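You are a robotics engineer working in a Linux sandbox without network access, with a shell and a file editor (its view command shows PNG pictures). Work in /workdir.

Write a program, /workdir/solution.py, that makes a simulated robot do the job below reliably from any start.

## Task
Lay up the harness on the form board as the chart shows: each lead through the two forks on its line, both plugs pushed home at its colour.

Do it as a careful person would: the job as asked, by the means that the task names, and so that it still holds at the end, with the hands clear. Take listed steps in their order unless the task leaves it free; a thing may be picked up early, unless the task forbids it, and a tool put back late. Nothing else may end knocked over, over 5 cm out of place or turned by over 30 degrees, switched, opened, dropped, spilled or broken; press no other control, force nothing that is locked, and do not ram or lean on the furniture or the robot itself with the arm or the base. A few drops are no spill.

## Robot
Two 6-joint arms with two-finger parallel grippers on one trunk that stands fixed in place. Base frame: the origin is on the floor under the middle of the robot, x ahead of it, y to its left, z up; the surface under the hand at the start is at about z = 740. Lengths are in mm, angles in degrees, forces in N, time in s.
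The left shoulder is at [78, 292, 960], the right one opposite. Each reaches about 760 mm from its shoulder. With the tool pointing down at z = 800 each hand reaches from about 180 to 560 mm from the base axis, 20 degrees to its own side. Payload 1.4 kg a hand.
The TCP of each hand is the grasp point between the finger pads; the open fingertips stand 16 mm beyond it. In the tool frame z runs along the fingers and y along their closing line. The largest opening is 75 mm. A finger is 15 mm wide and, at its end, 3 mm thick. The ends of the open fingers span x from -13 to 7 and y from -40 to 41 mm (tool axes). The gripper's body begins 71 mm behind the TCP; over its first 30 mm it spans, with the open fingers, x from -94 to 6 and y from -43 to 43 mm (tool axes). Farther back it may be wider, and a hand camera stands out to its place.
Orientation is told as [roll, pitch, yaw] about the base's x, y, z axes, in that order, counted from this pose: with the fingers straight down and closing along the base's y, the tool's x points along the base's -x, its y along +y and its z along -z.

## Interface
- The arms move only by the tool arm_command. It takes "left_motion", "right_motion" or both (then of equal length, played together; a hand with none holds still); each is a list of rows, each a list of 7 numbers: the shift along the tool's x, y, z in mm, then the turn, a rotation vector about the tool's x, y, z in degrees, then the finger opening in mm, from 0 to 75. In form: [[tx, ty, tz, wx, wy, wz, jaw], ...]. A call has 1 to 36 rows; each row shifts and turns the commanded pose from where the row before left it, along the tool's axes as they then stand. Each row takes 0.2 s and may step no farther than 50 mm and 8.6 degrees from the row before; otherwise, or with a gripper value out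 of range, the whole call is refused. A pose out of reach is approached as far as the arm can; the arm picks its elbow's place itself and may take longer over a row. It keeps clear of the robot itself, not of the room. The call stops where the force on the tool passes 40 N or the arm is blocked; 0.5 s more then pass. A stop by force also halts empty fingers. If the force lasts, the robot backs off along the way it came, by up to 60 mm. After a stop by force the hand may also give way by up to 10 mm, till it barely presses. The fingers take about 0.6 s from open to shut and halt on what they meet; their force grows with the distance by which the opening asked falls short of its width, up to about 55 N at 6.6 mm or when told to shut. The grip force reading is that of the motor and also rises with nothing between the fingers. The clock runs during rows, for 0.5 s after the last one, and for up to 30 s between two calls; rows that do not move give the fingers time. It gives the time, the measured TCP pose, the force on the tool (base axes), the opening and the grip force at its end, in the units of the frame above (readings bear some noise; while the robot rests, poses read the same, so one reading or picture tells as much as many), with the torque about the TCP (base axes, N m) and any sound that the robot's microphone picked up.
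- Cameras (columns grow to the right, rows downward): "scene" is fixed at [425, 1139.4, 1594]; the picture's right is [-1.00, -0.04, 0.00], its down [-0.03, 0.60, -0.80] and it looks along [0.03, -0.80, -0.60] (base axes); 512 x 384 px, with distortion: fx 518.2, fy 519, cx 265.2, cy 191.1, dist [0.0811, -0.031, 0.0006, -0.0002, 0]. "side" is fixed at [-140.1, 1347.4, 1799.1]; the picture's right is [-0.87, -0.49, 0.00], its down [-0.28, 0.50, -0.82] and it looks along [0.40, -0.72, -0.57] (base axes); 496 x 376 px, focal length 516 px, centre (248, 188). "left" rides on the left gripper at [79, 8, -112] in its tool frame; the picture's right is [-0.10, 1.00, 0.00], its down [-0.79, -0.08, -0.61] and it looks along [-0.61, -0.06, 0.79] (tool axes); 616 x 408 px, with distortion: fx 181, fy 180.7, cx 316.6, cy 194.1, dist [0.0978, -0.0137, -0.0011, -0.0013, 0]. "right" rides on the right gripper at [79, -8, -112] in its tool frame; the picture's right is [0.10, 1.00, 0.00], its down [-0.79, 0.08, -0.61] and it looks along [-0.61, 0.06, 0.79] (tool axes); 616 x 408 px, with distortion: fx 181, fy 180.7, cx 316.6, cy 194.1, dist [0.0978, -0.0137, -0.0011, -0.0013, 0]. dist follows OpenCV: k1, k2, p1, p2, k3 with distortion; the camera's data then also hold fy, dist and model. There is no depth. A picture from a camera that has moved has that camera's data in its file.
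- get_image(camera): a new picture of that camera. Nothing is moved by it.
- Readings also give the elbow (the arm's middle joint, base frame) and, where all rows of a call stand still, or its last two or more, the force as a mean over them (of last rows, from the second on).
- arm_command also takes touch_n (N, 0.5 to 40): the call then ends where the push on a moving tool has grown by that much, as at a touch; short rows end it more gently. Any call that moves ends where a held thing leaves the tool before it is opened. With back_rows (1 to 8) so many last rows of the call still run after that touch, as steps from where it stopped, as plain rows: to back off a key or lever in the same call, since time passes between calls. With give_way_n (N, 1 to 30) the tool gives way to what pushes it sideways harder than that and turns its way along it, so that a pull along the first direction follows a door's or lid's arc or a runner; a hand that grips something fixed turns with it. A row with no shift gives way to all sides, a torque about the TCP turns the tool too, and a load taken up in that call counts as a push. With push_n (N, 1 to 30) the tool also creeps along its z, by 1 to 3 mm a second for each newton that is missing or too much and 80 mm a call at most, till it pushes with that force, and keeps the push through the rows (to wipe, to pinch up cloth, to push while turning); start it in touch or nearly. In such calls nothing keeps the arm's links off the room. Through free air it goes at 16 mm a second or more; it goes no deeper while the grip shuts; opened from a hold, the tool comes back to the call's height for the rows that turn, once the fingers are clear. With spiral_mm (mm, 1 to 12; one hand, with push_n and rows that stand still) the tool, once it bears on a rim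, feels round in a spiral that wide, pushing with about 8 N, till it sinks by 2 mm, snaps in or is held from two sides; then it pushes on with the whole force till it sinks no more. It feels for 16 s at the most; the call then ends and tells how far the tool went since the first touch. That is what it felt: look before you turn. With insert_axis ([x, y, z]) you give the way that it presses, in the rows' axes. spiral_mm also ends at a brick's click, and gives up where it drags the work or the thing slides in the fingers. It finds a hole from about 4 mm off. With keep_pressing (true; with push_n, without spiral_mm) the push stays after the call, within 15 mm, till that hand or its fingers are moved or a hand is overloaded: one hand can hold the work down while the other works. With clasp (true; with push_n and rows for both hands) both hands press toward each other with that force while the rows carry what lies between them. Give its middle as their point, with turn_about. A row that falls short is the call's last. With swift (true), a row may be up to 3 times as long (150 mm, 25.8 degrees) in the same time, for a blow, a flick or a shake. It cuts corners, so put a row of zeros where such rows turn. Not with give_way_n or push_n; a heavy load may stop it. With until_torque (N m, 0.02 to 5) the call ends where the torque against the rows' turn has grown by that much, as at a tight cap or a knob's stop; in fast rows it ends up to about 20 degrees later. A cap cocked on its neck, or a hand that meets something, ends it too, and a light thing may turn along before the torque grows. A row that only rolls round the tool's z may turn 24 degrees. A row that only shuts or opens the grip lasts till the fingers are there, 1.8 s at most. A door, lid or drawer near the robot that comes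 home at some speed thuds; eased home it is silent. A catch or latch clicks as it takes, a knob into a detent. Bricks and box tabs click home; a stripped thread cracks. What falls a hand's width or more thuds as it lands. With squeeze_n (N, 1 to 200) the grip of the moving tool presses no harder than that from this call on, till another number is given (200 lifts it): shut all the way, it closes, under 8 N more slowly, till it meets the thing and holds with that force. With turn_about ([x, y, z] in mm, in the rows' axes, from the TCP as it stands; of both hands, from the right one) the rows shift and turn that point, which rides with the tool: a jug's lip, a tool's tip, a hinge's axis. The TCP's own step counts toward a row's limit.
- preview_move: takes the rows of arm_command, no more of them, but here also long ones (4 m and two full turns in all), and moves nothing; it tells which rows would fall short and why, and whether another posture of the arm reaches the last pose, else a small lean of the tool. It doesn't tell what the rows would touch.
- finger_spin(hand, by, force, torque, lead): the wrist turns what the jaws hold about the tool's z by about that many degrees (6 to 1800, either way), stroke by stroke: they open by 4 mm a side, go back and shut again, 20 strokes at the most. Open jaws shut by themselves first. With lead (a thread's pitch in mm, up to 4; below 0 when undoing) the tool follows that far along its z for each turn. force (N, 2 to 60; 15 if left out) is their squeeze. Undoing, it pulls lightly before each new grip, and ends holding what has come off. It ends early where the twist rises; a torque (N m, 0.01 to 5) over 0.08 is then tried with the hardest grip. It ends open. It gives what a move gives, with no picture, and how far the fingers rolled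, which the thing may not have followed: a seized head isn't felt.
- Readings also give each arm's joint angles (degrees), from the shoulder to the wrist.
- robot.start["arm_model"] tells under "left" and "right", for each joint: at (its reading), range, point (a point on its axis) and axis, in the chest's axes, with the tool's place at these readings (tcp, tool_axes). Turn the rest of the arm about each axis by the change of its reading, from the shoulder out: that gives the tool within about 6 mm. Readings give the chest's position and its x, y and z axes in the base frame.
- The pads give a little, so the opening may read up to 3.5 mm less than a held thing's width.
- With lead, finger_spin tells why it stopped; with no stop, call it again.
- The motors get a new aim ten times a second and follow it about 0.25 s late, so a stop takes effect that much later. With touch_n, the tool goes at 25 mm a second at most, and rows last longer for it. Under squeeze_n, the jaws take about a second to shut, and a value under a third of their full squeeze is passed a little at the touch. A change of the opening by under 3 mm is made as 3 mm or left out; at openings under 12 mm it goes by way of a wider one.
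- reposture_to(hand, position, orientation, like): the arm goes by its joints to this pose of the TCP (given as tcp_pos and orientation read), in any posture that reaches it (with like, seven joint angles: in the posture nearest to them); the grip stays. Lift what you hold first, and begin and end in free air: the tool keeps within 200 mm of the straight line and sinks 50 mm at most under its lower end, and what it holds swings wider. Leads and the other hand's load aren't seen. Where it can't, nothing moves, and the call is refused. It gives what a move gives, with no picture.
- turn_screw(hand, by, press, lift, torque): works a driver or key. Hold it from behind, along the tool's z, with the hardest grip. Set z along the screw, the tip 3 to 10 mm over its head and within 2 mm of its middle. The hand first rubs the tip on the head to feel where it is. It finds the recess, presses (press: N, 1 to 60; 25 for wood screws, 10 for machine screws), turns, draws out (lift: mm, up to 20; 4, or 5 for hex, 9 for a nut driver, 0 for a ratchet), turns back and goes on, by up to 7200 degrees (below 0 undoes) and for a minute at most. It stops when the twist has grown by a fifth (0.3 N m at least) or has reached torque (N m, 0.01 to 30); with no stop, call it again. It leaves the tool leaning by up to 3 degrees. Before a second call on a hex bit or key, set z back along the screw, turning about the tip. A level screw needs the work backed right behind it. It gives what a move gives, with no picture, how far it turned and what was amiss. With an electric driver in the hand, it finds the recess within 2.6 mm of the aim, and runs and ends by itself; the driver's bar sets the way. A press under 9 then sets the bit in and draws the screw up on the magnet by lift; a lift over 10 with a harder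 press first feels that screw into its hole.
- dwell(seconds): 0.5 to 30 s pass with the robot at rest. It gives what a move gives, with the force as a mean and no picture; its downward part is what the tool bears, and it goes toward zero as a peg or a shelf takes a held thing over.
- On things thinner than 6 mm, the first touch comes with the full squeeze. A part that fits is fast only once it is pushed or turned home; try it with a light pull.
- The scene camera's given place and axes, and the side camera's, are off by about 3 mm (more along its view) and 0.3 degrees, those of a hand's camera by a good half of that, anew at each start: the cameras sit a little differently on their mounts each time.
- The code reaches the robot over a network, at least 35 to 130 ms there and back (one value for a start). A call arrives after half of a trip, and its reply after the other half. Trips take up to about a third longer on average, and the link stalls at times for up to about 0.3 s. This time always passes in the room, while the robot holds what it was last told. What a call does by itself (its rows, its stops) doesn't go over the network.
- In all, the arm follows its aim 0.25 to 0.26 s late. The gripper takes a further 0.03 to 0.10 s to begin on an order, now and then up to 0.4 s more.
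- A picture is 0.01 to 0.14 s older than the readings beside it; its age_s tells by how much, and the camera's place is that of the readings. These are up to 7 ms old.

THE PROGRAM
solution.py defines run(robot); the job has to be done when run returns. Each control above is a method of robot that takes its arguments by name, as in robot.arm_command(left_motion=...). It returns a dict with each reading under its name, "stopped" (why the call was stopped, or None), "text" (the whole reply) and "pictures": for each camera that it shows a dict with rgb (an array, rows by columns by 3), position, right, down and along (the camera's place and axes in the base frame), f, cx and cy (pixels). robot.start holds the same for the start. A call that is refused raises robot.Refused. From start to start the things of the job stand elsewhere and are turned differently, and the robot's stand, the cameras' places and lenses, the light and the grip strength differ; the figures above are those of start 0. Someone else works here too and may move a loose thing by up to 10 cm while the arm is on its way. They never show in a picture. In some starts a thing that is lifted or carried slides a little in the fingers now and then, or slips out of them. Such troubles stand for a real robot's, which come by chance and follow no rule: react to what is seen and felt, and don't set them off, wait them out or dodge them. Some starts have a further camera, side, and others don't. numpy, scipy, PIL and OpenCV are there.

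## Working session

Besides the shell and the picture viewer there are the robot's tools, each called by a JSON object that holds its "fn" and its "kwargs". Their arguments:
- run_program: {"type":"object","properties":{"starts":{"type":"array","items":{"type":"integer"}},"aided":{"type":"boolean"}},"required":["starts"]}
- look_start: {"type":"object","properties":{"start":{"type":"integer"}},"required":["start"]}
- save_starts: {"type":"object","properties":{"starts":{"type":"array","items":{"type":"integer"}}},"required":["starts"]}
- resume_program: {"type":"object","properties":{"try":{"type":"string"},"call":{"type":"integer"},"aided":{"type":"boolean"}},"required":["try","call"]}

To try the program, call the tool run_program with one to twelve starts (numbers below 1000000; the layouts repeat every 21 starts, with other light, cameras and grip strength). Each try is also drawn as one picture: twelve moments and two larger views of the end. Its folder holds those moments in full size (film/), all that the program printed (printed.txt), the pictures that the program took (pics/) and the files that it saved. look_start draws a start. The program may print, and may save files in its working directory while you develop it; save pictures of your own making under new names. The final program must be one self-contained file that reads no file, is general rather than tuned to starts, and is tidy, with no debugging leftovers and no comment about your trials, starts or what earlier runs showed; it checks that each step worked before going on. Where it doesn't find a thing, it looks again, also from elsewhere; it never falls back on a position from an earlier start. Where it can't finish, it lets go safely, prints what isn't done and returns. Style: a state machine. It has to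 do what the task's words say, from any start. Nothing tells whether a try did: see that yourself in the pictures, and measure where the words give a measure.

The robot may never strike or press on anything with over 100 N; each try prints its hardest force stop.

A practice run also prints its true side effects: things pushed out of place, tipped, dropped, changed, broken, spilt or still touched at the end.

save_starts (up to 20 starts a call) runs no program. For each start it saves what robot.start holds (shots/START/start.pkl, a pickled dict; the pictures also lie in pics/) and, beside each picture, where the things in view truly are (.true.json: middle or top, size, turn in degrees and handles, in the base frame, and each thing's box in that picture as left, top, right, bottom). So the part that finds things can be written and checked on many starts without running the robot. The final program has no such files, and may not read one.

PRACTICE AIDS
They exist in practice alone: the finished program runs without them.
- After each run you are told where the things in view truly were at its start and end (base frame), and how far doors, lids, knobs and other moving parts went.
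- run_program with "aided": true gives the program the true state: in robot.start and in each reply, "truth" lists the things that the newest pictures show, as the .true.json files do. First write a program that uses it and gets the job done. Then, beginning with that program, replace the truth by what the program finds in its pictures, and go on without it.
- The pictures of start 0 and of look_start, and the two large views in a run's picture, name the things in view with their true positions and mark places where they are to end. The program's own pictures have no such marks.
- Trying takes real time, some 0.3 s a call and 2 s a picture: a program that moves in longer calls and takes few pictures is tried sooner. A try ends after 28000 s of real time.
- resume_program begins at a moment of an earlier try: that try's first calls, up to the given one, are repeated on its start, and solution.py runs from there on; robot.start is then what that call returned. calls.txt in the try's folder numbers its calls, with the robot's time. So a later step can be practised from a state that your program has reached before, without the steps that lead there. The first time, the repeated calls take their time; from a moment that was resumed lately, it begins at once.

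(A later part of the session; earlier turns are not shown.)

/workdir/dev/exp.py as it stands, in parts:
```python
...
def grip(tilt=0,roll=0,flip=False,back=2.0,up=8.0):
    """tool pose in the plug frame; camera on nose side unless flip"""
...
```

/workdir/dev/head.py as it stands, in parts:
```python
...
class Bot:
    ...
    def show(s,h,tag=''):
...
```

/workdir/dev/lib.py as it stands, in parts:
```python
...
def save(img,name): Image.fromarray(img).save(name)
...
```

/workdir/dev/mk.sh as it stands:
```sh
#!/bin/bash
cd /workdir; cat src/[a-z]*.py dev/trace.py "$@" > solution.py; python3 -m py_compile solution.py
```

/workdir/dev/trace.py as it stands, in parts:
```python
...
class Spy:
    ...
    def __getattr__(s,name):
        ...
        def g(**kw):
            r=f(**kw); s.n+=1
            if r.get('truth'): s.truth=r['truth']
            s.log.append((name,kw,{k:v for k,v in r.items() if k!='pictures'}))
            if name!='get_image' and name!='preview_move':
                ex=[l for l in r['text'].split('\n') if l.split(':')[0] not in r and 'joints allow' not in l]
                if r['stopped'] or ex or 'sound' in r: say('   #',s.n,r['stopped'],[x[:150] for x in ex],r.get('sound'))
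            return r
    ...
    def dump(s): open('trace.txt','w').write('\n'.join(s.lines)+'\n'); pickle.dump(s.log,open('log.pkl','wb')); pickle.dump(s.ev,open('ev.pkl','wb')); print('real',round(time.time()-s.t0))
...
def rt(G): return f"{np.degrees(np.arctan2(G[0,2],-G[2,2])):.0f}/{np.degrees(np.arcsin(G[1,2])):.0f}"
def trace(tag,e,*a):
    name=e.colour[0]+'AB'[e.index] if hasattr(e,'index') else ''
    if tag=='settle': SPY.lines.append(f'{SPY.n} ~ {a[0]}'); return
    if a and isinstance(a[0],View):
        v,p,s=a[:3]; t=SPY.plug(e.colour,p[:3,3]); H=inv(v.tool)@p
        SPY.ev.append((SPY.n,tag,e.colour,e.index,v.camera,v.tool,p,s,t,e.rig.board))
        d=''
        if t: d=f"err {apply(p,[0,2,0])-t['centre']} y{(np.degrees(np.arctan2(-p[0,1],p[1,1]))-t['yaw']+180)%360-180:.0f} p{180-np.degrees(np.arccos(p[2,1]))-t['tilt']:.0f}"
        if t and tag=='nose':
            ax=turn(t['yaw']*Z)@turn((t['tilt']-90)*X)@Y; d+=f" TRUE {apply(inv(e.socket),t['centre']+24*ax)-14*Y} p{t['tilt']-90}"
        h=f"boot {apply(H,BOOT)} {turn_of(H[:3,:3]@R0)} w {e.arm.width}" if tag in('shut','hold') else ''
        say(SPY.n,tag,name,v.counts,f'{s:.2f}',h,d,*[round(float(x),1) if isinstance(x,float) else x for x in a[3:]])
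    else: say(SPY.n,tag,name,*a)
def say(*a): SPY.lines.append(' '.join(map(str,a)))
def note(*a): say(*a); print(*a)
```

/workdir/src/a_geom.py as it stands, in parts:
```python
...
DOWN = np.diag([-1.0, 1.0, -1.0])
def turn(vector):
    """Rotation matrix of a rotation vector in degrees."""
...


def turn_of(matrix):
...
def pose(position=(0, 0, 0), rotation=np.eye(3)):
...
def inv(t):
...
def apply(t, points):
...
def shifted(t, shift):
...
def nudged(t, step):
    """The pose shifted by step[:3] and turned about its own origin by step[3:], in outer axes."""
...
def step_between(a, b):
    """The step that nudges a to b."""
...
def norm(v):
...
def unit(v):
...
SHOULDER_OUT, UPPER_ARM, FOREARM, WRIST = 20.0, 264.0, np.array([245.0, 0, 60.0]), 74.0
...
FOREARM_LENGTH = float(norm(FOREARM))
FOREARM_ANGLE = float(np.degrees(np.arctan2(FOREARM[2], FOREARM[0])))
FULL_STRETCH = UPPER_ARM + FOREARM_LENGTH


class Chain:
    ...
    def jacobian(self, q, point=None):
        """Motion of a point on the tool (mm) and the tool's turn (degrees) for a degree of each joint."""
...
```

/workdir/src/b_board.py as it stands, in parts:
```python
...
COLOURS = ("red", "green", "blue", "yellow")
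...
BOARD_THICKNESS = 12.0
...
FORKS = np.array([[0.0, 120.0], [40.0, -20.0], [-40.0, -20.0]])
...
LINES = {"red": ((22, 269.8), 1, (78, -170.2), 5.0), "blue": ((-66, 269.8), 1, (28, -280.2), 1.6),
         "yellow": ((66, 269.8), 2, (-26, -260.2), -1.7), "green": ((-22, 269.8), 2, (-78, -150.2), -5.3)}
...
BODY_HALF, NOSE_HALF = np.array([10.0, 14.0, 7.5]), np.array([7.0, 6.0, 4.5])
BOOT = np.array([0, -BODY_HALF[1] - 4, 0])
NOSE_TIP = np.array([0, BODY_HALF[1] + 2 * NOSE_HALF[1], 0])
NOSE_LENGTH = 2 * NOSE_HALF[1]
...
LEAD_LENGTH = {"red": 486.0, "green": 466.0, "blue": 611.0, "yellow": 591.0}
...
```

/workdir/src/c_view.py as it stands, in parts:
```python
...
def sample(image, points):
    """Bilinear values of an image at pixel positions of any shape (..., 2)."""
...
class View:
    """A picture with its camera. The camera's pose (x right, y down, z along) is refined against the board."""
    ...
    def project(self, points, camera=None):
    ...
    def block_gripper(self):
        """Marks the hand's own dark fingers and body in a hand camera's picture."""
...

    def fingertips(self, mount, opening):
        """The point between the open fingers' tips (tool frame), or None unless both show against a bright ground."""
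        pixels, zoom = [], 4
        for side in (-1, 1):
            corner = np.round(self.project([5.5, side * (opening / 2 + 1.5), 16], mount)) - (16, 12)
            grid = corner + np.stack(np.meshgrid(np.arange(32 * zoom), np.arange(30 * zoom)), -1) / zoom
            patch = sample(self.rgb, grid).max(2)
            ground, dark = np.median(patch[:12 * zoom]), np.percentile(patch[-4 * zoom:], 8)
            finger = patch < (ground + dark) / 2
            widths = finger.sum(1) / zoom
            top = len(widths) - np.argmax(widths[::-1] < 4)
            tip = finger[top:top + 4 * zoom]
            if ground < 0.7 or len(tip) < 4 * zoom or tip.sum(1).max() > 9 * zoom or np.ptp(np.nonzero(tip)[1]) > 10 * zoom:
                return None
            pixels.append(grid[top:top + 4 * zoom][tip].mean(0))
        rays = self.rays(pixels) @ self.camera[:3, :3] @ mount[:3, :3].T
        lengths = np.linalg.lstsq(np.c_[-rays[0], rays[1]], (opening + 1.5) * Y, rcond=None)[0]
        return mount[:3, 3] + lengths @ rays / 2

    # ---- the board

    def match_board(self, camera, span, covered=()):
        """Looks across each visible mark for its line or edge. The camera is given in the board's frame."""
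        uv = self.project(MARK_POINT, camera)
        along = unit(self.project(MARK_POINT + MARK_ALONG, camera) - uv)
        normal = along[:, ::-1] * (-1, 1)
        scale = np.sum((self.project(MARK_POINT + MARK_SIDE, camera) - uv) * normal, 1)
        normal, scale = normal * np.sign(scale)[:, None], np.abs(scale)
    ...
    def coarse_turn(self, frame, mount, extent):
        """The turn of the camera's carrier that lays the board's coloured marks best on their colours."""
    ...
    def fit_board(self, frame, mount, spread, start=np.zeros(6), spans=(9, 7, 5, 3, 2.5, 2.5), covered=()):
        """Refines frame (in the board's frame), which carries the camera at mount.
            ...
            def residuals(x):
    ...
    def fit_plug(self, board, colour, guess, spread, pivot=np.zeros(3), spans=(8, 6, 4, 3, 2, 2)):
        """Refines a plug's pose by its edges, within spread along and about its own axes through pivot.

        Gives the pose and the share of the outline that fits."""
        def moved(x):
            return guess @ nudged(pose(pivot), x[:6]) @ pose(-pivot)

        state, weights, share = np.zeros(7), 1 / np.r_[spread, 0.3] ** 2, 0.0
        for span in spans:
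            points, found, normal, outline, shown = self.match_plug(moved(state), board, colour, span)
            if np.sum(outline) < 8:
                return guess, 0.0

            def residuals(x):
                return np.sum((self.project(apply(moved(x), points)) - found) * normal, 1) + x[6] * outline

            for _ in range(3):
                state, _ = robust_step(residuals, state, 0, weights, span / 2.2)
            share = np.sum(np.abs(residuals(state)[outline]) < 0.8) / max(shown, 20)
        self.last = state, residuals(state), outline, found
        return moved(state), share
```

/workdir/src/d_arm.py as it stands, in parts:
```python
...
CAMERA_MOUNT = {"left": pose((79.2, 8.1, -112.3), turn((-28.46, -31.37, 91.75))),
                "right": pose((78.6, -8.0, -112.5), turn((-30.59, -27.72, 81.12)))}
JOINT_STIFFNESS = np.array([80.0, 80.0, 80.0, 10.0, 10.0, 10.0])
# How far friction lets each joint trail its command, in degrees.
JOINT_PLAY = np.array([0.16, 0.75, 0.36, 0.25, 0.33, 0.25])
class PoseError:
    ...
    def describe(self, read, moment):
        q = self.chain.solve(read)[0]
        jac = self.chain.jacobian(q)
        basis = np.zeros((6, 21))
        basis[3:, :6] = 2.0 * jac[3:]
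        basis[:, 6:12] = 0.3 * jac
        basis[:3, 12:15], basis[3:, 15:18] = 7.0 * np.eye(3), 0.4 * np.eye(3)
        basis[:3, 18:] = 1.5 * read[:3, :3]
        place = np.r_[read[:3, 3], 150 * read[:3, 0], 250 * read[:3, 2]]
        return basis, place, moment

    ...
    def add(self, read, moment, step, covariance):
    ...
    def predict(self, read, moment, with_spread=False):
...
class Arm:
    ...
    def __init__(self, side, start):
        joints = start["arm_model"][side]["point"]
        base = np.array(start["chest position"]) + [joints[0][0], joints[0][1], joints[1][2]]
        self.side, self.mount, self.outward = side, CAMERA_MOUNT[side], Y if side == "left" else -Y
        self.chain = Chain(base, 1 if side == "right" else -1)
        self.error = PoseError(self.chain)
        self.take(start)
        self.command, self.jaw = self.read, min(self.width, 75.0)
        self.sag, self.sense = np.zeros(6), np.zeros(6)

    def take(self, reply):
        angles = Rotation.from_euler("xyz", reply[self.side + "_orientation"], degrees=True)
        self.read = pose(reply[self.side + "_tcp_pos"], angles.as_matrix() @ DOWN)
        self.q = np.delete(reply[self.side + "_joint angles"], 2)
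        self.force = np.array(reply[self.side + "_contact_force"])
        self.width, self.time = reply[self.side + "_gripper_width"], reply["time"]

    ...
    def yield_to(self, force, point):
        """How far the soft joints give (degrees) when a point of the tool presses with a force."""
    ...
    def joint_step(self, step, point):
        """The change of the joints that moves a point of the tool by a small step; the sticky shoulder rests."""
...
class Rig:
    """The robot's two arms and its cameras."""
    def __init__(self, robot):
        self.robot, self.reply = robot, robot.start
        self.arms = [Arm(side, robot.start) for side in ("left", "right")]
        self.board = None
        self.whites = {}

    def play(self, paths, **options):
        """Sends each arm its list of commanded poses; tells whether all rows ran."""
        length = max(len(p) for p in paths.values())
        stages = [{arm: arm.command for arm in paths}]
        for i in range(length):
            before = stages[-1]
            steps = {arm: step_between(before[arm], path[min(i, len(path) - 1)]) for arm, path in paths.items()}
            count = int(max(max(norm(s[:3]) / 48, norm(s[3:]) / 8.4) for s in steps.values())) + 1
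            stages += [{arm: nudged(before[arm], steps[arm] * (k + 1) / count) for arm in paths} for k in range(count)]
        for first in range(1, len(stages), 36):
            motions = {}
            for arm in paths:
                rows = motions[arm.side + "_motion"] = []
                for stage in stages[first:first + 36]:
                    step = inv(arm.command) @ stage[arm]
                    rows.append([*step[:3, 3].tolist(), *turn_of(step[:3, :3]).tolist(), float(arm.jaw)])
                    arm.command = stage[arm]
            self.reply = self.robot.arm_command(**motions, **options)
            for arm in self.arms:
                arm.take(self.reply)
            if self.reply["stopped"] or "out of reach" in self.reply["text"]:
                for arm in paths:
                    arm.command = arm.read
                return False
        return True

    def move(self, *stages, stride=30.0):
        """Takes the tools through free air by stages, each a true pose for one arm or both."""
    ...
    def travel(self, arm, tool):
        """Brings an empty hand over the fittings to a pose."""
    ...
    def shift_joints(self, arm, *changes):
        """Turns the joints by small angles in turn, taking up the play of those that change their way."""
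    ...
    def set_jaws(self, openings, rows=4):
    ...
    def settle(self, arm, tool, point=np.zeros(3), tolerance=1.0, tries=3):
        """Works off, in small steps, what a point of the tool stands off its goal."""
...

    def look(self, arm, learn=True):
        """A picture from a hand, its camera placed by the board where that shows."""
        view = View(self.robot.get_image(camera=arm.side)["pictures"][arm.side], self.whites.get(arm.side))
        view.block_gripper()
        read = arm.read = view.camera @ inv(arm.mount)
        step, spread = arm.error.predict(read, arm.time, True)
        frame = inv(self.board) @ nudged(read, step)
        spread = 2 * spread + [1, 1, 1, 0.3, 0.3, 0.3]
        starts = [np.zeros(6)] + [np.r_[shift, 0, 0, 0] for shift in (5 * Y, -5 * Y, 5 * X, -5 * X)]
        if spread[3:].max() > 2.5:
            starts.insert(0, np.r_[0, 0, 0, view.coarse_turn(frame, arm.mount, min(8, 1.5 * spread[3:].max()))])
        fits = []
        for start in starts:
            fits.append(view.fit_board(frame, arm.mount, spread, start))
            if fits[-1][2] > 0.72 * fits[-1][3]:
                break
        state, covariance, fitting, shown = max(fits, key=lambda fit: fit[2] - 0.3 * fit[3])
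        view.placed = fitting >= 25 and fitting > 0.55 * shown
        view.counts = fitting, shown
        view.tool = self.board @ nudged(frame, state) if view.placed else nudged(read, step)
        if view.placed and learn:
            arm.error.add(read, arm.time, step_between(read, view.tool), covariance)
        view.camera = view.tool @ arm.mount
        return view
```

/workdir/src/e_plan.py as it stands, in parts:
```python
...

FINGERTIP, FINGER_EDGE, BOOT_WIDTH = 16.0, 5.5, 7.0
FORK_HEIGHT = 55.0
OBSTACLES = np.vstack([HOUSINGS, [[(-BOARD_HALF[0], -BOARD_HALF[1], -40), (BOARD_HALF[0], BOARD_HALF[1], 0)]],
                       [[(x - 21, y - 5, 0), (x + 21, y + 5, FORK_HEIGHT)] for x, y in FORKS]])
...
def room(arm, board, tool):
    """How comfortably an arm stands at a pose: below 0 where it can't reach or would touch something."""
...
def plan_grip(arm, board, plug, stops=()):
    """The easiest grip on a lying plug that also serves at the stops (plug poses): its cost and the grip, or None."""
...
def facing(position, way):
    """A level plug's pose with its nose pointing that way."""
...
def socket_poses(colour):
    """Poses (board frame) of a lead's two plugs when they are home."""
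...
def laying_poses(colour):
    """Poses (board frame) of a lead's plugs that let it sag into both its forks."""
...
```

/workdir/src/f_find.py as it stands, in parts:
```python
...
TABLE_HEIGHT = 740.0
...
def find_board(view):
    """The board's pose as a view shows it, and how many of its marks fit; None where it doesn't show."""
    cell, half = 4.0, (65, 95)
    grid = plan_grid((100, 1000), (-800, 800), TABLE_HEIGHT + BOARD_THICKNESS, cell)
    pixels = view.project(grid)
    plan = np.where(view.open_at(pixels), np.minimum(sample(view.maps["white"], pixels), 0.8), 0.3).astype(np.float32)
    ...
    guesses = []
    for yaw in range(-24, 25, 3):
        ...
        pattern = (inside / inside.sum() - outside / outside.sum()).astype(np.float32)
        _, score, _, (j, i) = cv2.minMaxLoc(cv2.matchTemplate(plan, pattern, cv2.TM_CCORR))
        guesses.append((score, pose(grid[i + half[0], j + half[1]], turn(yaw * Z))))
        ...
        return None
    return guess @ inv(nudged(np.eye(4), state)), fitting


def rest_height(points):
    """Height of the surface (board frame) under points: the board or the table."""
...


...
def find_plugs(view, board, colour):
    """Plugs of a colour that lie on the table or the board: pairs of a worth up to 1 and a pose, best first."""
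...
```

```bash
cd /workdir; cp -r src tmp/src_old; python3 - <<'E'
import re
p='src/c_view.py'; s=open(p).read()
a=s.index('    def fingertips('); b=s.index('    # ---- the board')
s=s[:a]+s[b:]
s=s.replace("        self.last = state, residuals(state), outline, found\n","")
s=s.rstrip('\n')+'''


def fingertips(views, mount, opening):
    """The point between the open fingers' tips (tool frame), or None unless both have shown against the board."""
    brightest, view, pixels, zoom = np.max([v.maps["grey"] for v in views], 0), views[0], [], 4
    window = np.stack(np.meshgrid(np.arange(-12 * zoom, 12 * zoom), np.arange(-8 * zoom, 12 * zoom)), -1) / zoom
    for side in (-1, 1):
        grid = view.project([FINGER_EDGE, side * (opening / 2 + 1.5), FINGERTIP], mount) + window
        patch = sample(brightest, grid)
        ground = np.median(patch[:8 * zoom])
        finger = patch < (ground + patch.min()) / 2
        top = len(finger) - np.argmax(finger[::-1].sum(1) < 2 * zoom)
        tip = finger[top:top + 3 * zoom]
        if ground < 0.6 or len(tip) < 3 * zoom or np.ptp(np.nonzero(tip)[1]) > 8 * zoom:
            return None
        pixels.append(grid[top:top + 3 * zoom][tip].mean(0))
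    rays = view.rays(pixels) @ view.camera[:3, :3] @ mount[:3, :3].T
    lengths = np.linalg.lstsq(np.c_[-rays[0], rays[1]], (opening + 1.5) * Y, rcond=None)[0]
    return mount[:3, 3] + lengths @ rays / 2


'''
open(p,'w').write(s)

p='src/a_geom.py'; s=open(p).read()
s=s.replace("FULL_STRETCH = UPPER_ARM + FOREARM_LENGTH\n","FULL_STRETCH = UPPER_ARM + FOREARM_LENGTH\nFINGERTIP, FINGER_EDGE, WIDEST = 16.0, 5.5, 75.0\n")
open(p,'w').write(s)
p='src/e_plan.py'; s=open(p).read()
s=s.replace("FINGERTIP, FINGER_EDGE, BOOT_WIDTH = 16.0, 5.5, 7.0\nFORK_HEIGHT = 55.0\n","BOOT_WIDTH, FORK_HEIGHT = 7.0, 55.0\n")
open(p,'w').write(s)

p='src/d_arm.py'; s=open(p).read()
s=s.replace('''JOINT_STIFFNESS = np.array([80.0, 80.0, 80.0, 10.0, 10.0, 10.0])
''','''# Where fingertips() puts the tips when a camera sits exactly on its mount.
TIPS_SEEN = np.array([6.8, 0.0, 8.3])
# N m for a radian, and the share of a joint's give that its motor doesn't read.
JOINT_STIFFNESS = np.array([73.0, 73.0, 73.0, 9.5, 9.5, 9.5])
JOINT_FLEX = np.array([0.1, 0.1, 0.1, 0.055, 0.055, 0.055])
''')
s=s.replace("basis[:3, 12:15], basis[3:, 15:18] = 7.0 * np.eye(3), 0.4 * np.eye(3)","basis[:3, 12:15], basis[3:, 15:18] = 8.0 * np.eye(3), 0.4 * np.eye(3)")
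s=s.replace("self.read, min(self.width, 75.0)","self.read, WIDEST")
s=s.replace('''        self.force = np.array(reply[self.side + "_contact_force"])
''','''        self.force = np.array(reply[self.side + "_contact_force"])  # trace
''')
s=s.replace('''        self.board = None
        self.whites = {}
''','''        self.board, self.heard = None, []
        self.fixed = {name: None for name in ("scene", "side") if name in robot.start["pictures"]}
''')
s=s.replace('''        for first in range(1, len(stages), 36):
''','''        self.heard = []
        for first in range(1, len(stages), 36):
''')
s=s.replace('''            for arm in self.arms:
                arm.take(self.reply)
            if self''','''            self.heard.append(self.reply.get("heard"))
            for arm in self.arms:
                arm.take(self.reply)
            if self''')
a=s.index('    def look(self')
s=s[:a]+'''    def picture(self, camera):
        return View(self.robot.get_image(camera=camera)["pictures"][camera])

    def overview(self, name):
        """A picture from a fixed camera, placed as the board has shown it to stand."""
        view = self.picture(name)
        if self.fixed[name] is not None:
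            view.camera = self.fixed[name]
        return view

    def shoot(self, arm):
        """A picture from a hand, with the pose and the time that the arm read then."""
        view = self.picture(arm.side)
        view.block_gripper()
        view.read = arm.read = view.camera @ inv(CAMERA_MOUNT[arm.side])
        view.time = arm.time
        return view

    def place(self, arm, view, loaded=False):
        """Sets a hand's picture right by the board, where that shows; an unloaded arm learns its error from it."""
        step, spread = arm.error.predict(view.read, view.time, True)
        spread = 2 * spread + [1, 1, 1, 0.3, 0.3, 0.3]
        if loaded:
            flex = arm.chain.jacobian(arm.q) @ (JOINT_FLEX * (arm.q - arm.aim))
            step, spread = step + flex, spread + 0.3 * np.abs(flex)
        frame = inv(self.board) @ nudged(view.read, step)
        starts = [np.zeros(6)] + [np.r_[shift, 0, 0, 0] for shift in (5 * Y, -5 * Y, 5 * X, -5 * X)]
        if spread[3:].max() > 2.5:
            starts.insert(0, np.r_[0, 0, 0, view.coarse_turn(frame, arm.mount, min(8, 1.5 * spread[3:].max()))])
        fits = []
        for start in starts:
            fits.append(view.fit_board(frame, arm.mount, spread, start))
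            if fits[-1][2] > 0.72 * fits[-1][3]:
                break
        state, covariance, fitting, shown = max(fits, key=lambda fit: fit[2] - 0.3 * fit[3])
        view.placed = fitting >= 25 and fitting > 0.55 * shown
        view.counts = fitting, shown  # trace
        view.tool = self.board @ nudged(frame, state) if view.placed else nudged(view.read, step)
        if view.placed and not loaded:
            arm.error.add(view.read, view.time, step_between(view.read, view.tool), covariance)
        view.camera = view.tool @ arm.mount
        return view

    def look(self, arm, loaded=False):
        return self.place(arm, self.shoot(arm), loaded)

    def park(self, *arms):
        """Takes empty hands out of the way, each to its own side."""
        for arm in arms:
            self.travel(arm, pose(np.array([400, 0, 930]) + 300 * arm.outward, turn(-90 * arm.outward[1] * Z) @ DOWN))


'''
open(p,'w').write(s)
E
cat > src/g_end.py <<'E'
# ---------------------------------------------------------------- handling one plug

LOOSE, HELD, HOME = "loose", "held", "home"
LYING_SPREAD, HELD_SPREAD = (5, 5, 0.3, 0.7, 0.7, 8), (0.7, 0.5, 0.5, 1.5, 1, 2)
SLID_SPREAD, SEATED_SPREAD = (1.5, 4, 3, 12, 6, 5), (0.5, 5, 0.3, 0.7, 0.7, 0.7)
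WIDE_SPANS = (14, 11, 8, 6, 4, 3, 2, 2)
# How deep the nose is when it has found the socket's mouth, has reached the latch, and is home.
IN_MOUTH, AT_LATCH, AT_HOME = 1.4, 5.0, 11.0
TOUCH_FORCE, FEED_FORCES, HOME_FORCES = 3.0, (7, 10, 14), (23, 27, 31, 34)
# Sways of a touching nose (across, up, roll): to find the mouth, and to work the nose into it.
SEEKING = np.array([(0, 9, 0), (0, -9, 0), (2, 9, 0), (3, -9, 0), (0, 9, 0), (-2, -9, 0), (-3, 9, 0), (0, -7, 0),
                    (0, 4, 0), (0, 0, 0)], float)
WORKING = np.array([(0, 0, 6), (0, 0, -6), (0, 4, 3), (0, -4, -3), (0, 0, 0)], float)


class End:
    """One end of a lead with the hand that works it."""

    def __init__(self, rig, colour, index):
        self.rig, self.colour, self.index, self.arm = rig, colour, index, rig.arms[index]
        self.socket = rig.board @ socket_poses(colour)[index]
        self.stops = (self.socket, self.before_socket(18))
        self.state, self.lying, self.hold = LOOSE, None, None
        self.square, self.misses = False, 0

    def before_socket(self, gap):
        return self.socket @ pose([0, -NOSE_LENGTH - gap, 0])

    def tool_for(self, plug):
        return plug @ inv(self.hold)

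    def eased(self, plug, most=60):
        """The tool's pose that carries the plug there, rolled about the lead no more than reach and room ask for."""
        tools = {roll: self.tool_for(plug @ pose(rotation=turn(roll * Y))) for roll in range(-most, most + 1, 5)}
        return tools[max(tools, key=lambda roll: min(room(self.arm, self.rig.board, tools[roll]), 12) - 0.1 * abs(roll))]

    @property
    def plug(self):
        return self.socket if self.state == HOME else self.arm.tool @ self.hold if self.state == HELD else self.lying

    def sight(self, reach):
        """Finds the lying plug anew, within reach of where it was; tells whether it is there."""
        view, board = self.rig.look(self.arm), self.rig.board
        plug, share = view.fit_plug(board, self.colour, self.lying, LYING_SPREAD)
        if share < 0.7:
            guesses = [p for _, p in find_plugs(view, board, self.colour) if norm(p[:3, 3] - self.lying[:3, 3]) < reach]
            fits = [view.fit_plug(board, self.colour, p, LYING_SPREAD) for p in guesses[:4]]
            plug, share = max(fits + [(plug, share)], key=lambda f: f[1])
        trace("sight", self, view, plug, share)
        self.lying = plug if share > 0.5 else None
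        return share > 0.5

    def pick(self, grip, square):
        """Takes the plug by its boot; tells whether the hand holds it. Breaks off if the plug has moved.

        A square grip, which serves for the socket, has the fingers close up behind the plug's body."""
        rig, arm, planned = self.rig, self.arm, self.lying
        slant, tip = abs(grip[0, 2]), FINGERTIP * Z

        def tool(back, out, height, opening):
            """Short of the plug by back, drawn out towards the wrist, the open lower finger at that height."""
            drawn = self.lying @ pose([0, -back, 0]) @ grip
            return shifted(drawn, (height + slant * (opening - BOOT_WIDTH) / 2) * Z - out * drawn[:3, 2] * [1, 1, 0])

        arm.jaw = 18
        rig.travel(arm, tool(6, 10, 70, 18))
        for height in (20, None):
            if not self.sight(150):
                return False
            change = step_between(planned, self.lying)
            if norm(change[:3]) > 25 or abs(change[5]) > 12:
                return False
            if height:
                rig.move({arm: tool(6, 10, height, 18)}, stride=20)
        rig.settle(arm, tool(6, 10, 18, 18), tip, 2.5, 1)
        if not rig.move({arm: tool(6, 10, 3, 18)}, stride=6):
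            return False
        for attempt in range(3):
            rig.settle(arm, tool(6, -1.5 * attempt, 1, 18), tip, 1.8, 2)
            arm.jaw = 13
            forward = arm.joint_step(np.r_[(9 if square else 5) * self.lying[:3, 1], 0, 0, 0], tip)
            rig.shift_joints(arm, np.zeros(6), forward, arm.joint_step(np.r_[-(3 + attempt) * Z, 0, 0, 0], tip))
            rig.set_jaws({arm: 0})
            view = rig.look(arm, loaded=True)
            plug, share = view.fit_plug(rig.board, self.colour, self.lying, (5, 8, 0.3, 1, 0.7, 8), spans=WIDE_SPANS)
            self.hold = inv(view.tool) @ plug
            trace("shut", self, view, plug, share, arm.force)
            if share < 0.5:
                break
            self.lying = plug
            if self.grip_is_sound(square):
                self.state, self.square = HELD, square
                return True
            rig.set_jaws({arm: 18})
        self.let_go()
        return False

    def grip_is_sound(self, square):
        """Whether the fingers hold the boot well inside their tips; for the socket, also close behind the body."""
        boot = apply(self.hold, BOOT)
        width, farthest = (6.2, 6) if square else (4, 14)
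        return width < self.arm.width < 8.5 and -3 < boot[0] < farthest and abs(boot[1]) < 5 and boot[2] < FINGERTIP

    def check_hold(self, fresh=False):
        """Tells whether the plug is still held; measures how it sits if the grip is fresh or the plug has slid."""
        view, board = self.rig.look(self.arm), self.rig.board
        plug, share = view.fit_plug(board, self.colour, view.tool @ self.hold, HELD_SPREAD, BOOT)
        if share < 0.6:
            slid, better = view.fit_plug(board, self.colour, view.tool @ self.hold, SLID_SPREAD, BOOT, WIDE_SPANS)
            if better > share + 0.2:
                plug, share, fresh = slid, better, True
        trace("hold", self, view, plug, share, fresh)
        if share < 0.3 or self.arm.width < 1.5:
            self.state, self.lying = LOOSE, None
        elif fresh:
            self.hold = inv(view.tool) @ plug
        return self.state == HELD

    def let_go(self):
        """Opens the fingers a little and draws them up and away from the plug."""
        self.rig.set_jaws({self.arm: 16})
        tool = self.arm.tool
        clear = shifted(tool, -14 * tool[:3, 2] - 3 * tool[:3, 0] + 4 * Z)
        self.rig.move({self.arm: clear}, {self.arm: shifted(clear, 35 * Z)}, stride=12)

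    def nose_place(self, loaded=True):
        """Where the nose's tip stands from the middle of the socket's mouth, in the socket's axes."""
        view = self.rig.look(self.arm, loaded)
        plug = view.tool @ self.hold
        place = apply(inv(self.socket) @ plug, NOSE_TIP) - BODY_HALF[1] * Y
        trace("nose", self, view, plug, 0, place, turn_of((inv(self.socket) @ plug)[:3, :3]), self.rig.heard)
        return place

    def seated_depth(self, view, guess=NOSE_LENGTH):
        """How deep the nose of a plug that sits in its socket is in, and the share of its outline that fits."""
        plug, share = view.fit_plug(self.rig.board, self.colour, self.before_socket(-guess), SEATED_SPREAD)
        depth = (inv(self.socket) @ plug)[1, 3] + NOSE_LENGTH
        trace("seated", self, view, plug, share, depth)
        return depth, share

    def work_nose(self, shift, force=0.0, sways=()):
        """Shifts the nose (socket's axes) and adds to the force with which it presses, then sways it."""
        arm, axes, nose = self.arm, self.socket[:3, :3], apply(self.hold, NOSE_TIP)
        changes = [arm.joint_step(np.r_[axes @ shift, 0, 0, 0], nose) + arm.yield_to(force * axes[:, 1], nose)]
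        for across, up, roll in np.diff([(0, 0, 0), *sways], axis=0):
            changes.append(arm.joint_step(np.r_[axes @ (across, 0, up), roll * axes[:, 1]], nose))
        return self.rig.shift_joints(arm, *changes)

    def relax(self):
        """Takes the push off the nose and leaves it where it is."""
        self.rig.shift_joints(self.arm, self.arm.q + self.arm.sag - self.arm.aim)

    def insert(self):
        """Feels for the socket's mouth with the nose, works it in and pushes the plug home; tells whether it is."""
        aim = np.array([0, 0, -1.0])
        self.rig.settle(self.arm, self.tool_for(self.before_socket(4)), apply(self.hold, NOSE_TIP), 2.5, 2)
        place = self.nose_place(loaded=False)
        for attempt in range(5):
            shift = (aim - place) * ((1, 0, 0.5) if attempt else 1)
            moved = self.work_nose(shift, 0 if attempt else TOUCH_FORCE, SEEKING)
            place = self.nose_place()
            if place[1] > IN_MOUTH or not moved:
                break
        force, snapped = TOUCH_FORCE, False
        for harder in FEED_FORCES:
            if moved and IN_MOUTH < place[1] < AT_LATCH:
                moved, force = self.work_nose(2 * Y, harder - force, WORKING), harder
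                place = self.nose_place()
        for harder in HOME_FORCES:
            if moved and place[1] >= AT_LATCH and not snapped:
                moved, force = self.work_nose(0 * Y, harder - force, [(0, 0, 0)]), harder
                snapped = "snap" in self.rig.heard
                trace("push", self, force, self.rig.heard, self.arm.force)
        self.relax()
        depth = self.nose_place()[1]
        if snapped or depth > AT_HOME + 0.7:
            self.state = HOME
        else:
            self.work_nose(-(depth + 6) * Y)
        return self.state == HOME


E
cat > src/h_job.py <<'E'
# ---------------------------------------------------------------- the job, as a state machine

LANE = 145.0


class Setback(Exception):
    """A carrying move was stopped, or a plug is no longer held."""


class Job:
    """Each state is a method that does its step, checks it and returns the next state."""

    def __init__(self, robot):
        self.rig = Rig(robot)
        self.waiting, self.done = list(COLOURS), []
        self.colour, self.ends, self.steps = None, [], 0

    def run(self):
        state = self.find_the_board
        while state:
            trace("STATE", None, state.__name__, self.colour)
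            self.steps += 1
            try:
                state = state()
            except Setback:
                state = self.take_stock
            if self.steps > 24 and state != self.next_lead:
                state, self.steps = self.give_up_lead, 0

    # ---- helpers

    def those(self, state):
        return [end for end in self.ends if end.state == state]

    def carry(self, *stages, stride):
        if not self.rig.move(*stages, stride=stride):
            raise Setback

    def check_holds(self, fresh=False):
        if not all([end.check_hold(fresh) for end in self.those(HELD)]):
            raise Setback

    def lookouts(self):
        """Pairs of poses from which the hands survey the table on both sides of the board."""
        for x, y, lean in ((400, 330, 0), (540, 380, 25), (520, 230, 25), (420, 500, 0), (540, 500, 30)):
            yield {arm: pose(np.array([x, 0, 930]) + y * arm.outward,
                             turn(-lean * Y) @ turn(-90 * arm.outward[1] * Z) @ DOWN) for arm in self.rig.arms}

    # ---- states

    def find_the_board(self):
        rig = self.rig
        views = {name: View(rig.robot.start["pictures"][name]) for name in rig.fixed}
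        for lookout in (*self.lookouts(), None):
            boards = {name: find_board(view) for name, view in views.items()}
            found = [board for board in boards.values() if board is not None]
            if found or not lookout:
                break
            rig.move(lookout)
            views = {name: rig.picture(name) for name in rig.fixed}
        if not found:
            return self.finish
        x, y = np.mean([board[:2, 3] for board in found], 0)
        yaw = np.mean([turn_of(board[:3, :3])[2] for board in found])
        rig.board = pose((x, y, TABLE_HEIGHT + BOARD_THICKNESS), turn(yaw * Z))
        for name, board in boards.items():
            if board is not None:
                rig.fixed[name] = rig.board @ inv(board) @ views[name].camera
        return self.calibrate

    def calibrate(self):
        """Finds how each camera sits on its hand, by the fingertips, and each arm's error, by the board."""
        rig = self.rig
        views, tips = {arm: [] for arm in rig.arms}, {}
        for count, (x, y) in enumerate(((-110, 150), (-60, 170), (-90, 190), (-30, 150), (-120, 210))):
            rig.move({arm: rig.board @ pose(np.array([x, 0, 125]) + y * arm.outward, DOWN) for arm in rig.arms})
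            for arm in rig.arms:
                views[arm].append(rig.shoot(arm))
                tips[arm] = fingertips(views[arm], arm.mount, WIDEST)
            if count > 0 and all(tip is not None for tip in tips.values()):
                break
        for arm in rig.arms:
            if tips[arm] is not None:
                arm.mount = shifted(arm.mount, np.clip(TIPS_SEEN - tips[arm], -7, 7))
            for view in views[arm]:
                rig.place(arm, view)
            trace("tips", None, tips[arm], [view.counts for view in views[arm]])
        rig.move(next(self.lookouts()))
        return self.next_lead

    def next_lead(self):
        if not self.waiting:
            return self.finish
        self.colour, self.steps = self.waiting.pop(0), 0
        self.ends = [End(self.rig, self.colour, index) for index in (0, 1)]
        return self.locate

    def locate(self):
        """Looks for the loose plugs whose places aren't known, from more and more places."""
        rig = self.rig
        missing = [end for end in self.those(LOOSE) if end.lying is None]
        known = [end.plug for end in self.ends if end not in missing]
        free = [end.arm for end in self.those(LOOSE)]
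        sightings = []
        for lookout in (None, *self.lookouts()):
            if lookout:
                for arm in free:
                    rig.travel(arm, lookout[arm])
            for view in [rig.overview(name) for name in rig.fixed] + [rig.look(arm) for arm in free]:
                sightings.append(find_plugs(view, rig.board, self.colour))
            plugs = likeliest_plugs(sightings, known, LEAD_LENGTH[self.colour])
            if plugs:
                for end, plug in zip(missing, sorted(plugs, key=lambda p: -p[1, 3])):
                    end.lying = plug
                    trace("found", end, plug[:3, 3], turn_of(plug[:3, :3])[2].round())
                return self.pick
        return self.hoist if known else self.give_up_lead

    def pick(self):
        """Takes the loose plugs, each in its hand; with a square grip where there is room for one."""
        board = self.rig.board
        for end in self.those(LOOSE)[::-1]:
            square = plan_grip(end.arm, board, end.lying, end.stops)
            plan = square or plan_grip(end.arm, board, end.lying)
            trace("plan", end, bool(square), plan and (round(plan[0]), rt(plan[1])))
            if plan and end.misses < 4 and not end.pick(plan[1], bool(square)):
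                end.misses += 1
                return self.pick if end.lying is not None else self.locate
        if not self.those(LOOSE):
            return self.lift
        return self.hoist if self.those(HELD) else self.give_up_lead

    def hoist(self):
        return self.give_up_lead

    def lift(self):
        height = self.rig.board[2, 3] + 135
        self.carry({end.arm: shifted(end.arm.tool, 30 * Z) for end in self.ends},
                   {end.arm: end.eased(shifted(end.plug, (height - end.plug[2, 3]) * Z)) for end in self.ends}, stride=20)
        self.check_holds(fresh=True)
        for end in self.ends:
            end.square = end.square and end.grip_is_sound(True)
        return self.lay if all(end.square for end in self.ends) else self.set_down

    def set_down(self):
        """Lays the lead out in front of the board and lets go of the plugs that want a better grip."""
        board, half = self.rig.board, LEAD_LENGTH[self.colour] / 2 - 10
        middle = np.array([board[0, 3] - LANE, 0, TABLE_HEIGHT + BODY_HALF[2]])
        spots = {end: facing(middle + half * end.arm.outward, end.arm.outward) for end in self.ends}
        self.carry({end.arm: end.eased(shifted(spots[end], 140 * Z)) for end in self.ends}, stride=25)
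        self.check_holds(fresh=True)
        self.carry({end.arm: end.eased(shifted(spots[end], 16 * Z), 25) for end in self.ends}, stride=20)
        for end in self.ends:
            if not end.square:
                self.carry({end.arm: end.eased(shifted(spots[end], 1.5 * Z), 25)}, stride=6)
                end.let_go()
                end.state, end.lying, end.misses = LOOSE, spots[end], 0
        return self.pick

    def lay(self):
        """Lowers the lead, held by both plugs, into its two forks, and brings the first plug before its socket."""
        board, (first, second) = self.rig.board, self.ends
        places = {end: board @ laying_poses(self.colour)[end.index] for end in self.ends}

        def over(height):
            return {end.arm: end.eased(shifted(places[end], height * Z)) for end in self.ends}

        self.carry(over(85), stride=25)
        self.check_holds()
        self.carry(over(75), over(0), stride=12)
        fork = apply(board, np.r_[FORKS[LINES[self.colour][1]], 0])
        way = unit((second.socket[:3, 3] - fork) * [1, 1, 0])
        used = norm(apply(inv(board), first.socket[:3, 3])[:2] - FORKS[0]) + norm(FORKS[1] - FORKS[0]) + 15
        self.carry({first.arm: first.tool_for(shifted(first.before_socket(18), 22 * Z)),
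                    second.arm: second.eased(facing(fork + (LEAD_LENGTH[self.colour] - used) * way + 52 * Z, way))}, stride=10)
        return self.plug_in

    def plug_in(self):
        """Brings the next held plug before its socket and pushes it home."""
        end = self.those(HELD)[0]
        self.carry({end.arm: end.tool_for(shifted(end.before_socket(18), (22, 32)[end.index] * Z))},
                   {end.arm: end.tool_for(end.before_socket(18))}, stride=10)
        for _ in range(3):
            if not end.check_hold():
                raise Setback
            if end.insert():
                return self.plug_in if self.those(HELD) else self.release
        return self.give_up_lead

    def release(self):
        for end in self.ends:
            end.let_go()
            end.seated_depth(self.rig.look(end.arm))
        self.rig.park(*self.rig.arms)
        self.done.append(self.colour)
        return self.next_lead

    def take_stock(self):
        return self.give_up_lead

    def give_up_lead(self):
        for end in self.ends:
            end.let_go()
        self.rig.park(*self.rig.arms)
        return self.next_lead

    def finish(self):
        for colour in COLOURS:
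            if colour not in self.done:
                print(f"Not done: the {colour} lead.")


def run(robot):
    Job(robot).run()
E
python3 - <<'E'
p='/workdir/src/f_find.py'; s=open(p).read()
s=s.replace('''"""The board's pose as a view shows it, and how many of its marks fit; None where it doesn't show."""''','''"""The board's pose as a view shows it; None where it doesn't show."""''')
s=s.replace("return guess @ inv(nudged(np.eye(4), state)), fitting","return guess @ inv(nudged(np.eye(4), state))")
s=s.rstrip('\n')+'''


def likeliest_plugs(sightings, known, length):
    """The loose plugs of a lead that several views agree on best, beside its known plugs; None while in doubt."""
    votes = []
    for _, plug in sorted(itertools.chain(*sightings), key=lambda f: -f[0]):
        others = known + [p for _, p in votes]
        if all(norm(plug[:3, 3] - other[:3, 3]) > 30 for other in others):
            near = [max((w for w, p in found if norm(p[:3, 3] - plug[:3, 3]) < 22), default=0) for found in sightings]
            votes.append((sum(max(0, worth - 0.5) for worth in near), plug))
    choices = []
    for chosen in itertools.combinations([vote for vote in votes if vote[0] > 0.25], 2 - len(known)):
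        a, b = known + [plug for _, plug in chosen]
        if norm(a[:3, 3] - b[:3, 3]) < length + 35:
            choices.append((sum(vote for vote, _ in chosen), [plug for _, plug in chosen]))
    return max(choices, key=lambda choice: choice[0])[1] if choices else None


'''
open(p,'w').write(s)
E
cat > dev/main.py <<'E'


def run(robot):
    robot=Spy(robot); job=Job(robot)
    try:
        job.run()
        robot.get_image(camera='scene')
        if robot.truth:
            out=''
            for col in COLOURS:
                for i,S in enumerate(socket_poses(col)):
                    S=pose([530,50*round(job.rig.board[1,3]/50),752])@S; t=robot.plug(col,S[:3,3])
                    out+=f" {col[0]}{'AB'[i]} "+('?' if not t else f"{apply(inv(S),t['centre'])[1]-2:.0f}")
            note(out)
        note('calls',robot.n,'time',round(job.rig.arms[0].time),'states',sum('STATE' in l for l in robot.lines))
    finally: robot.dump()
E
python3 - <<'E'
p='/workdir/dev/trace.py'; s=open(p).read()
s=s.replace("""                if r['stopped'] or ex or 'sound' in r: say('   #',s.n,r['stopped'],[x[:150] for x in ex],r.get('sound'))""",
"""                ex+=[f'{k}: {v}' for k,v in r.items() if 'reach' in k]
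                if r['stopped'] or ex or r.get('heard') not in (None,'snap'): say('   #',s.n,r['stopped'],[x[:150] for x in ex],r.get('heard'))""")
s=s.replace("""        if t: d=f"err {apply(p,[0,2,0])-t['centre']}""","""        off=e.rig.board[:3,3]-[530,50*round(e.rig.board[1,3]/50),752]; TB=pose(e.rig.board[:3,3]-off); p=TB@inv(e.rig.board)@p
        if t: d=f"err {apply(p,[0,2,0])-t['centre']}""")
s=s.replace("""apply(inv(e.socket),t['centre']+24*ax)""","""apply(inv(TB@inv(e.rig.board)@e.socket),t['centre']+24*ax)""")
open(p,'w').write(s)
E
bash dev/mk.sh dev/main.py; python3 - <<'E'
exec(open('/workdir/dev/lib.py').read())
st=pickle.load(open('/workdir/shots/13/start.pkl','rb')); save(cv2.resize(st['pictures']['scene']['rgb'],None,fx=1.3,fy=1.3),'/workdir/tmp/m.png')
E
```

```text
(no output)
```

View /workdir/tmp/m.png

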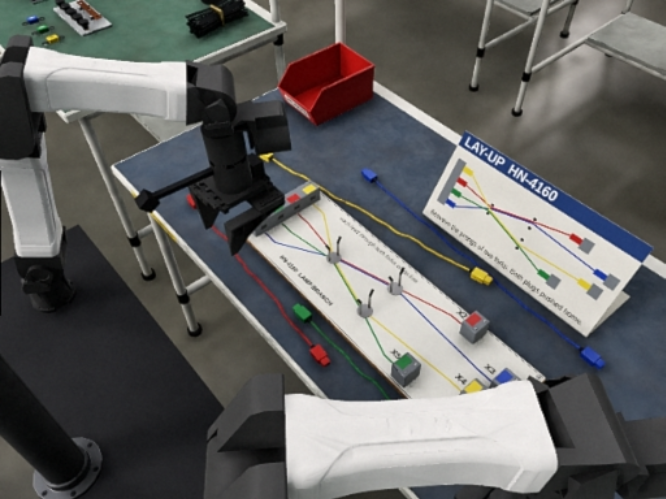

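```bash
cd /workdir; python3 - <<'E'
p='src/f_find.py'; s=open(p).read()
a=s.index("        _, score, _, (j, i) = cv2.minMaxLoc"); b=s.index("def rest_height")
s=s[:a]+'''        scores = cv2.matchTemplate(plan, pattern, cv2.TM_CCORR)
        for i, j in np.argwhere(scores >= cv2.dilate(scores, np.ones((9, 9), np.uint8))):
            guesses.append((scores[i, j], pose(grid[i + half[0], j + half[1]], turn(yaw * Z))))
    best, board = 0.4, None
    for _, guess in sorted(guesses, key=lambda g: -g[0])[:6]:
        for along in (0, -25, 25, -50, 50, -75, 75):
            start = guess @ pose(along * Y)
            state, _, fitting, shown = view.fit_board(np.eye(4), inv(start) @ view.camera, (12, 12, 5, 0.3, 0.3, 2),
                                                      spans=(5, 4, 3, 2.5, 2))
            if fitting >= 100 and fitting > best * shown:
                best, board = fitting / shown, start @ inv(nudged(np.eye(4), state))
        if best > 0.5:
            break
    trace("board", None, round(best, 2))
    return board


'''+s[b:]
open(p,'w').write(s)
E
cat > tmp/b.py <<'E'
exec(open('dev/lib.py').read())
import time
np.set_printoptions(precision=0)
def trace(*a):
    global out; out+=f' {a[2]}'
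for i in range(20):
    st=pickle.load(open(f'shots/{i}/start.pkl','rb')); out=f'{i:2d}'
    for c in ('scene','side'):
        if c not in st['pictures']: continue
        t=time.time(); v=View(st['pictures'][c]); B=find_board(v)
        out+=f' {c} '+('NONE' if B is None else f'{B[:3,3]} {turn_of(B[:3,:3])[2]:.1f}')+f' {time.time()-t:.1f}s'
    print(out, st['pictures']['scene']['position'])
E
python3 tmp/b.py
```

```text
 0 0.88 scene [531.  58. 755.] 0.1 0.4s 0.71 side [529.  53. 754.] 0.0 0.4s [ 425. 1139. 1594.]
 1 0.69 scene [527.  51. 753.] 0.3 0.4s 0.56 side [525.  51. 755.] -0.1 0.3s [1263. -381. 1463.]
 2 0.89 scene [534.  52. 751.] 0.1 0.3s 0.53 side [533.  50. 753.] 0.0 0.3s [ 230. -737. 1482.]
 3 0.83 scene [522. -95. 753.] 0.2 0.3s 0.73 side [ 530. -106.  754.] 0.3 0.3s [ 405. -908. 1413.]
 4 0.88 scene [527. -56. 748.] 0.1 0.3s 0.79 side [531. -50. 756.] 0.1 0.3s [ 410. -871. 1426.]
 5 0.94 scene [536. -92. 753.] -0.1 0.3s 0.61 side [ 525. -101.  755.] -0.0 0.3s [ 759. -687. 1674.]
 6 0.73 scene [526.  -4. 757.] 0.2 0.3s 0.71 side [530.  -1. 753.] -0.1 0.3s [ 167. -842. 1430.]
 7 0.62 scene [530.  47. 754.] -0.1 0.4s 0.62 side [529.  59. 753.] 0.1 0.4s [  75.  847. 1474.]
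 8 0.91 scene [527.   3. 746.] 0.2 0.4s 0.74 side [536.   5. 753.] 0.1 0.4s [ 734. -629. 1737.]
 9 0.77 scene [532. -12. 752.] -0.1 0.4s 0.79 side [526.  -7. 752.] 0.0 0.3s [ 323.  788. 1522.]
10 0.87 scene [545.  -3. 752.] 0.5 0.4s 0.67 side [531.  -2. 757.] -0.1 0.3s [ 788. 1104. 1656.]
11 0.7 scene [528.   2. 743.] -0.2 0.4s 0.9 side [529.  -4. 756.] -0.0 0.4s [-109.  496. 2007.]
12 0.74 scene [526.   8. 752.] -0.0 0.4s 0.71 side [525.   2. 756.] 0.0 0.4s [ 368.  620. 1721.]
13 0.67 scene [533.   3. 751.] -0.0 0.3s 0.91 side [528.   1. 755.] 0.0 0.3s [  39. -487. 1689.]
14 0.89 scene [534.   2. 750.] 0.3 0.4s 0.78 side [528.   0. 754.] -0.0 0.3s [ 545. 1081. 1695.]
15 0.94 scene [527. -94. 754.] 0.1 0.4s 0.78 side [ 533. -100.  754.] 0.0 0.4s [ 256. -928. 1488.]
16 0.92 scene [530.  -5. 760.] 0.1 0.4s 0.48 side [530.   3. 757.] -0.0 1.5s [ 720.  857. 1978.]
17 0.67 scene [543.  45. 758.] 0.3 0.4s 0.8 side [522.  48. 754.] 0.2 0.4s [ 161. 1069. 1771.]
18 0.79 scene [531. -96. 751.] -0.0 0.4s 0.82 side [ 528. -105.  753.] 0.1 0.3s [ 237.  820. 1928.]
19 0.8 scene [531.  -3. 756.] 0.0 0.4s 0.83 side [527.  -1. 756.] -0.0 0.3s [ 383.  839. 1522.]
```

```bash
cd /workdir; bash dev/mk.sh dev/main.py
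```

```text
(no output)
```

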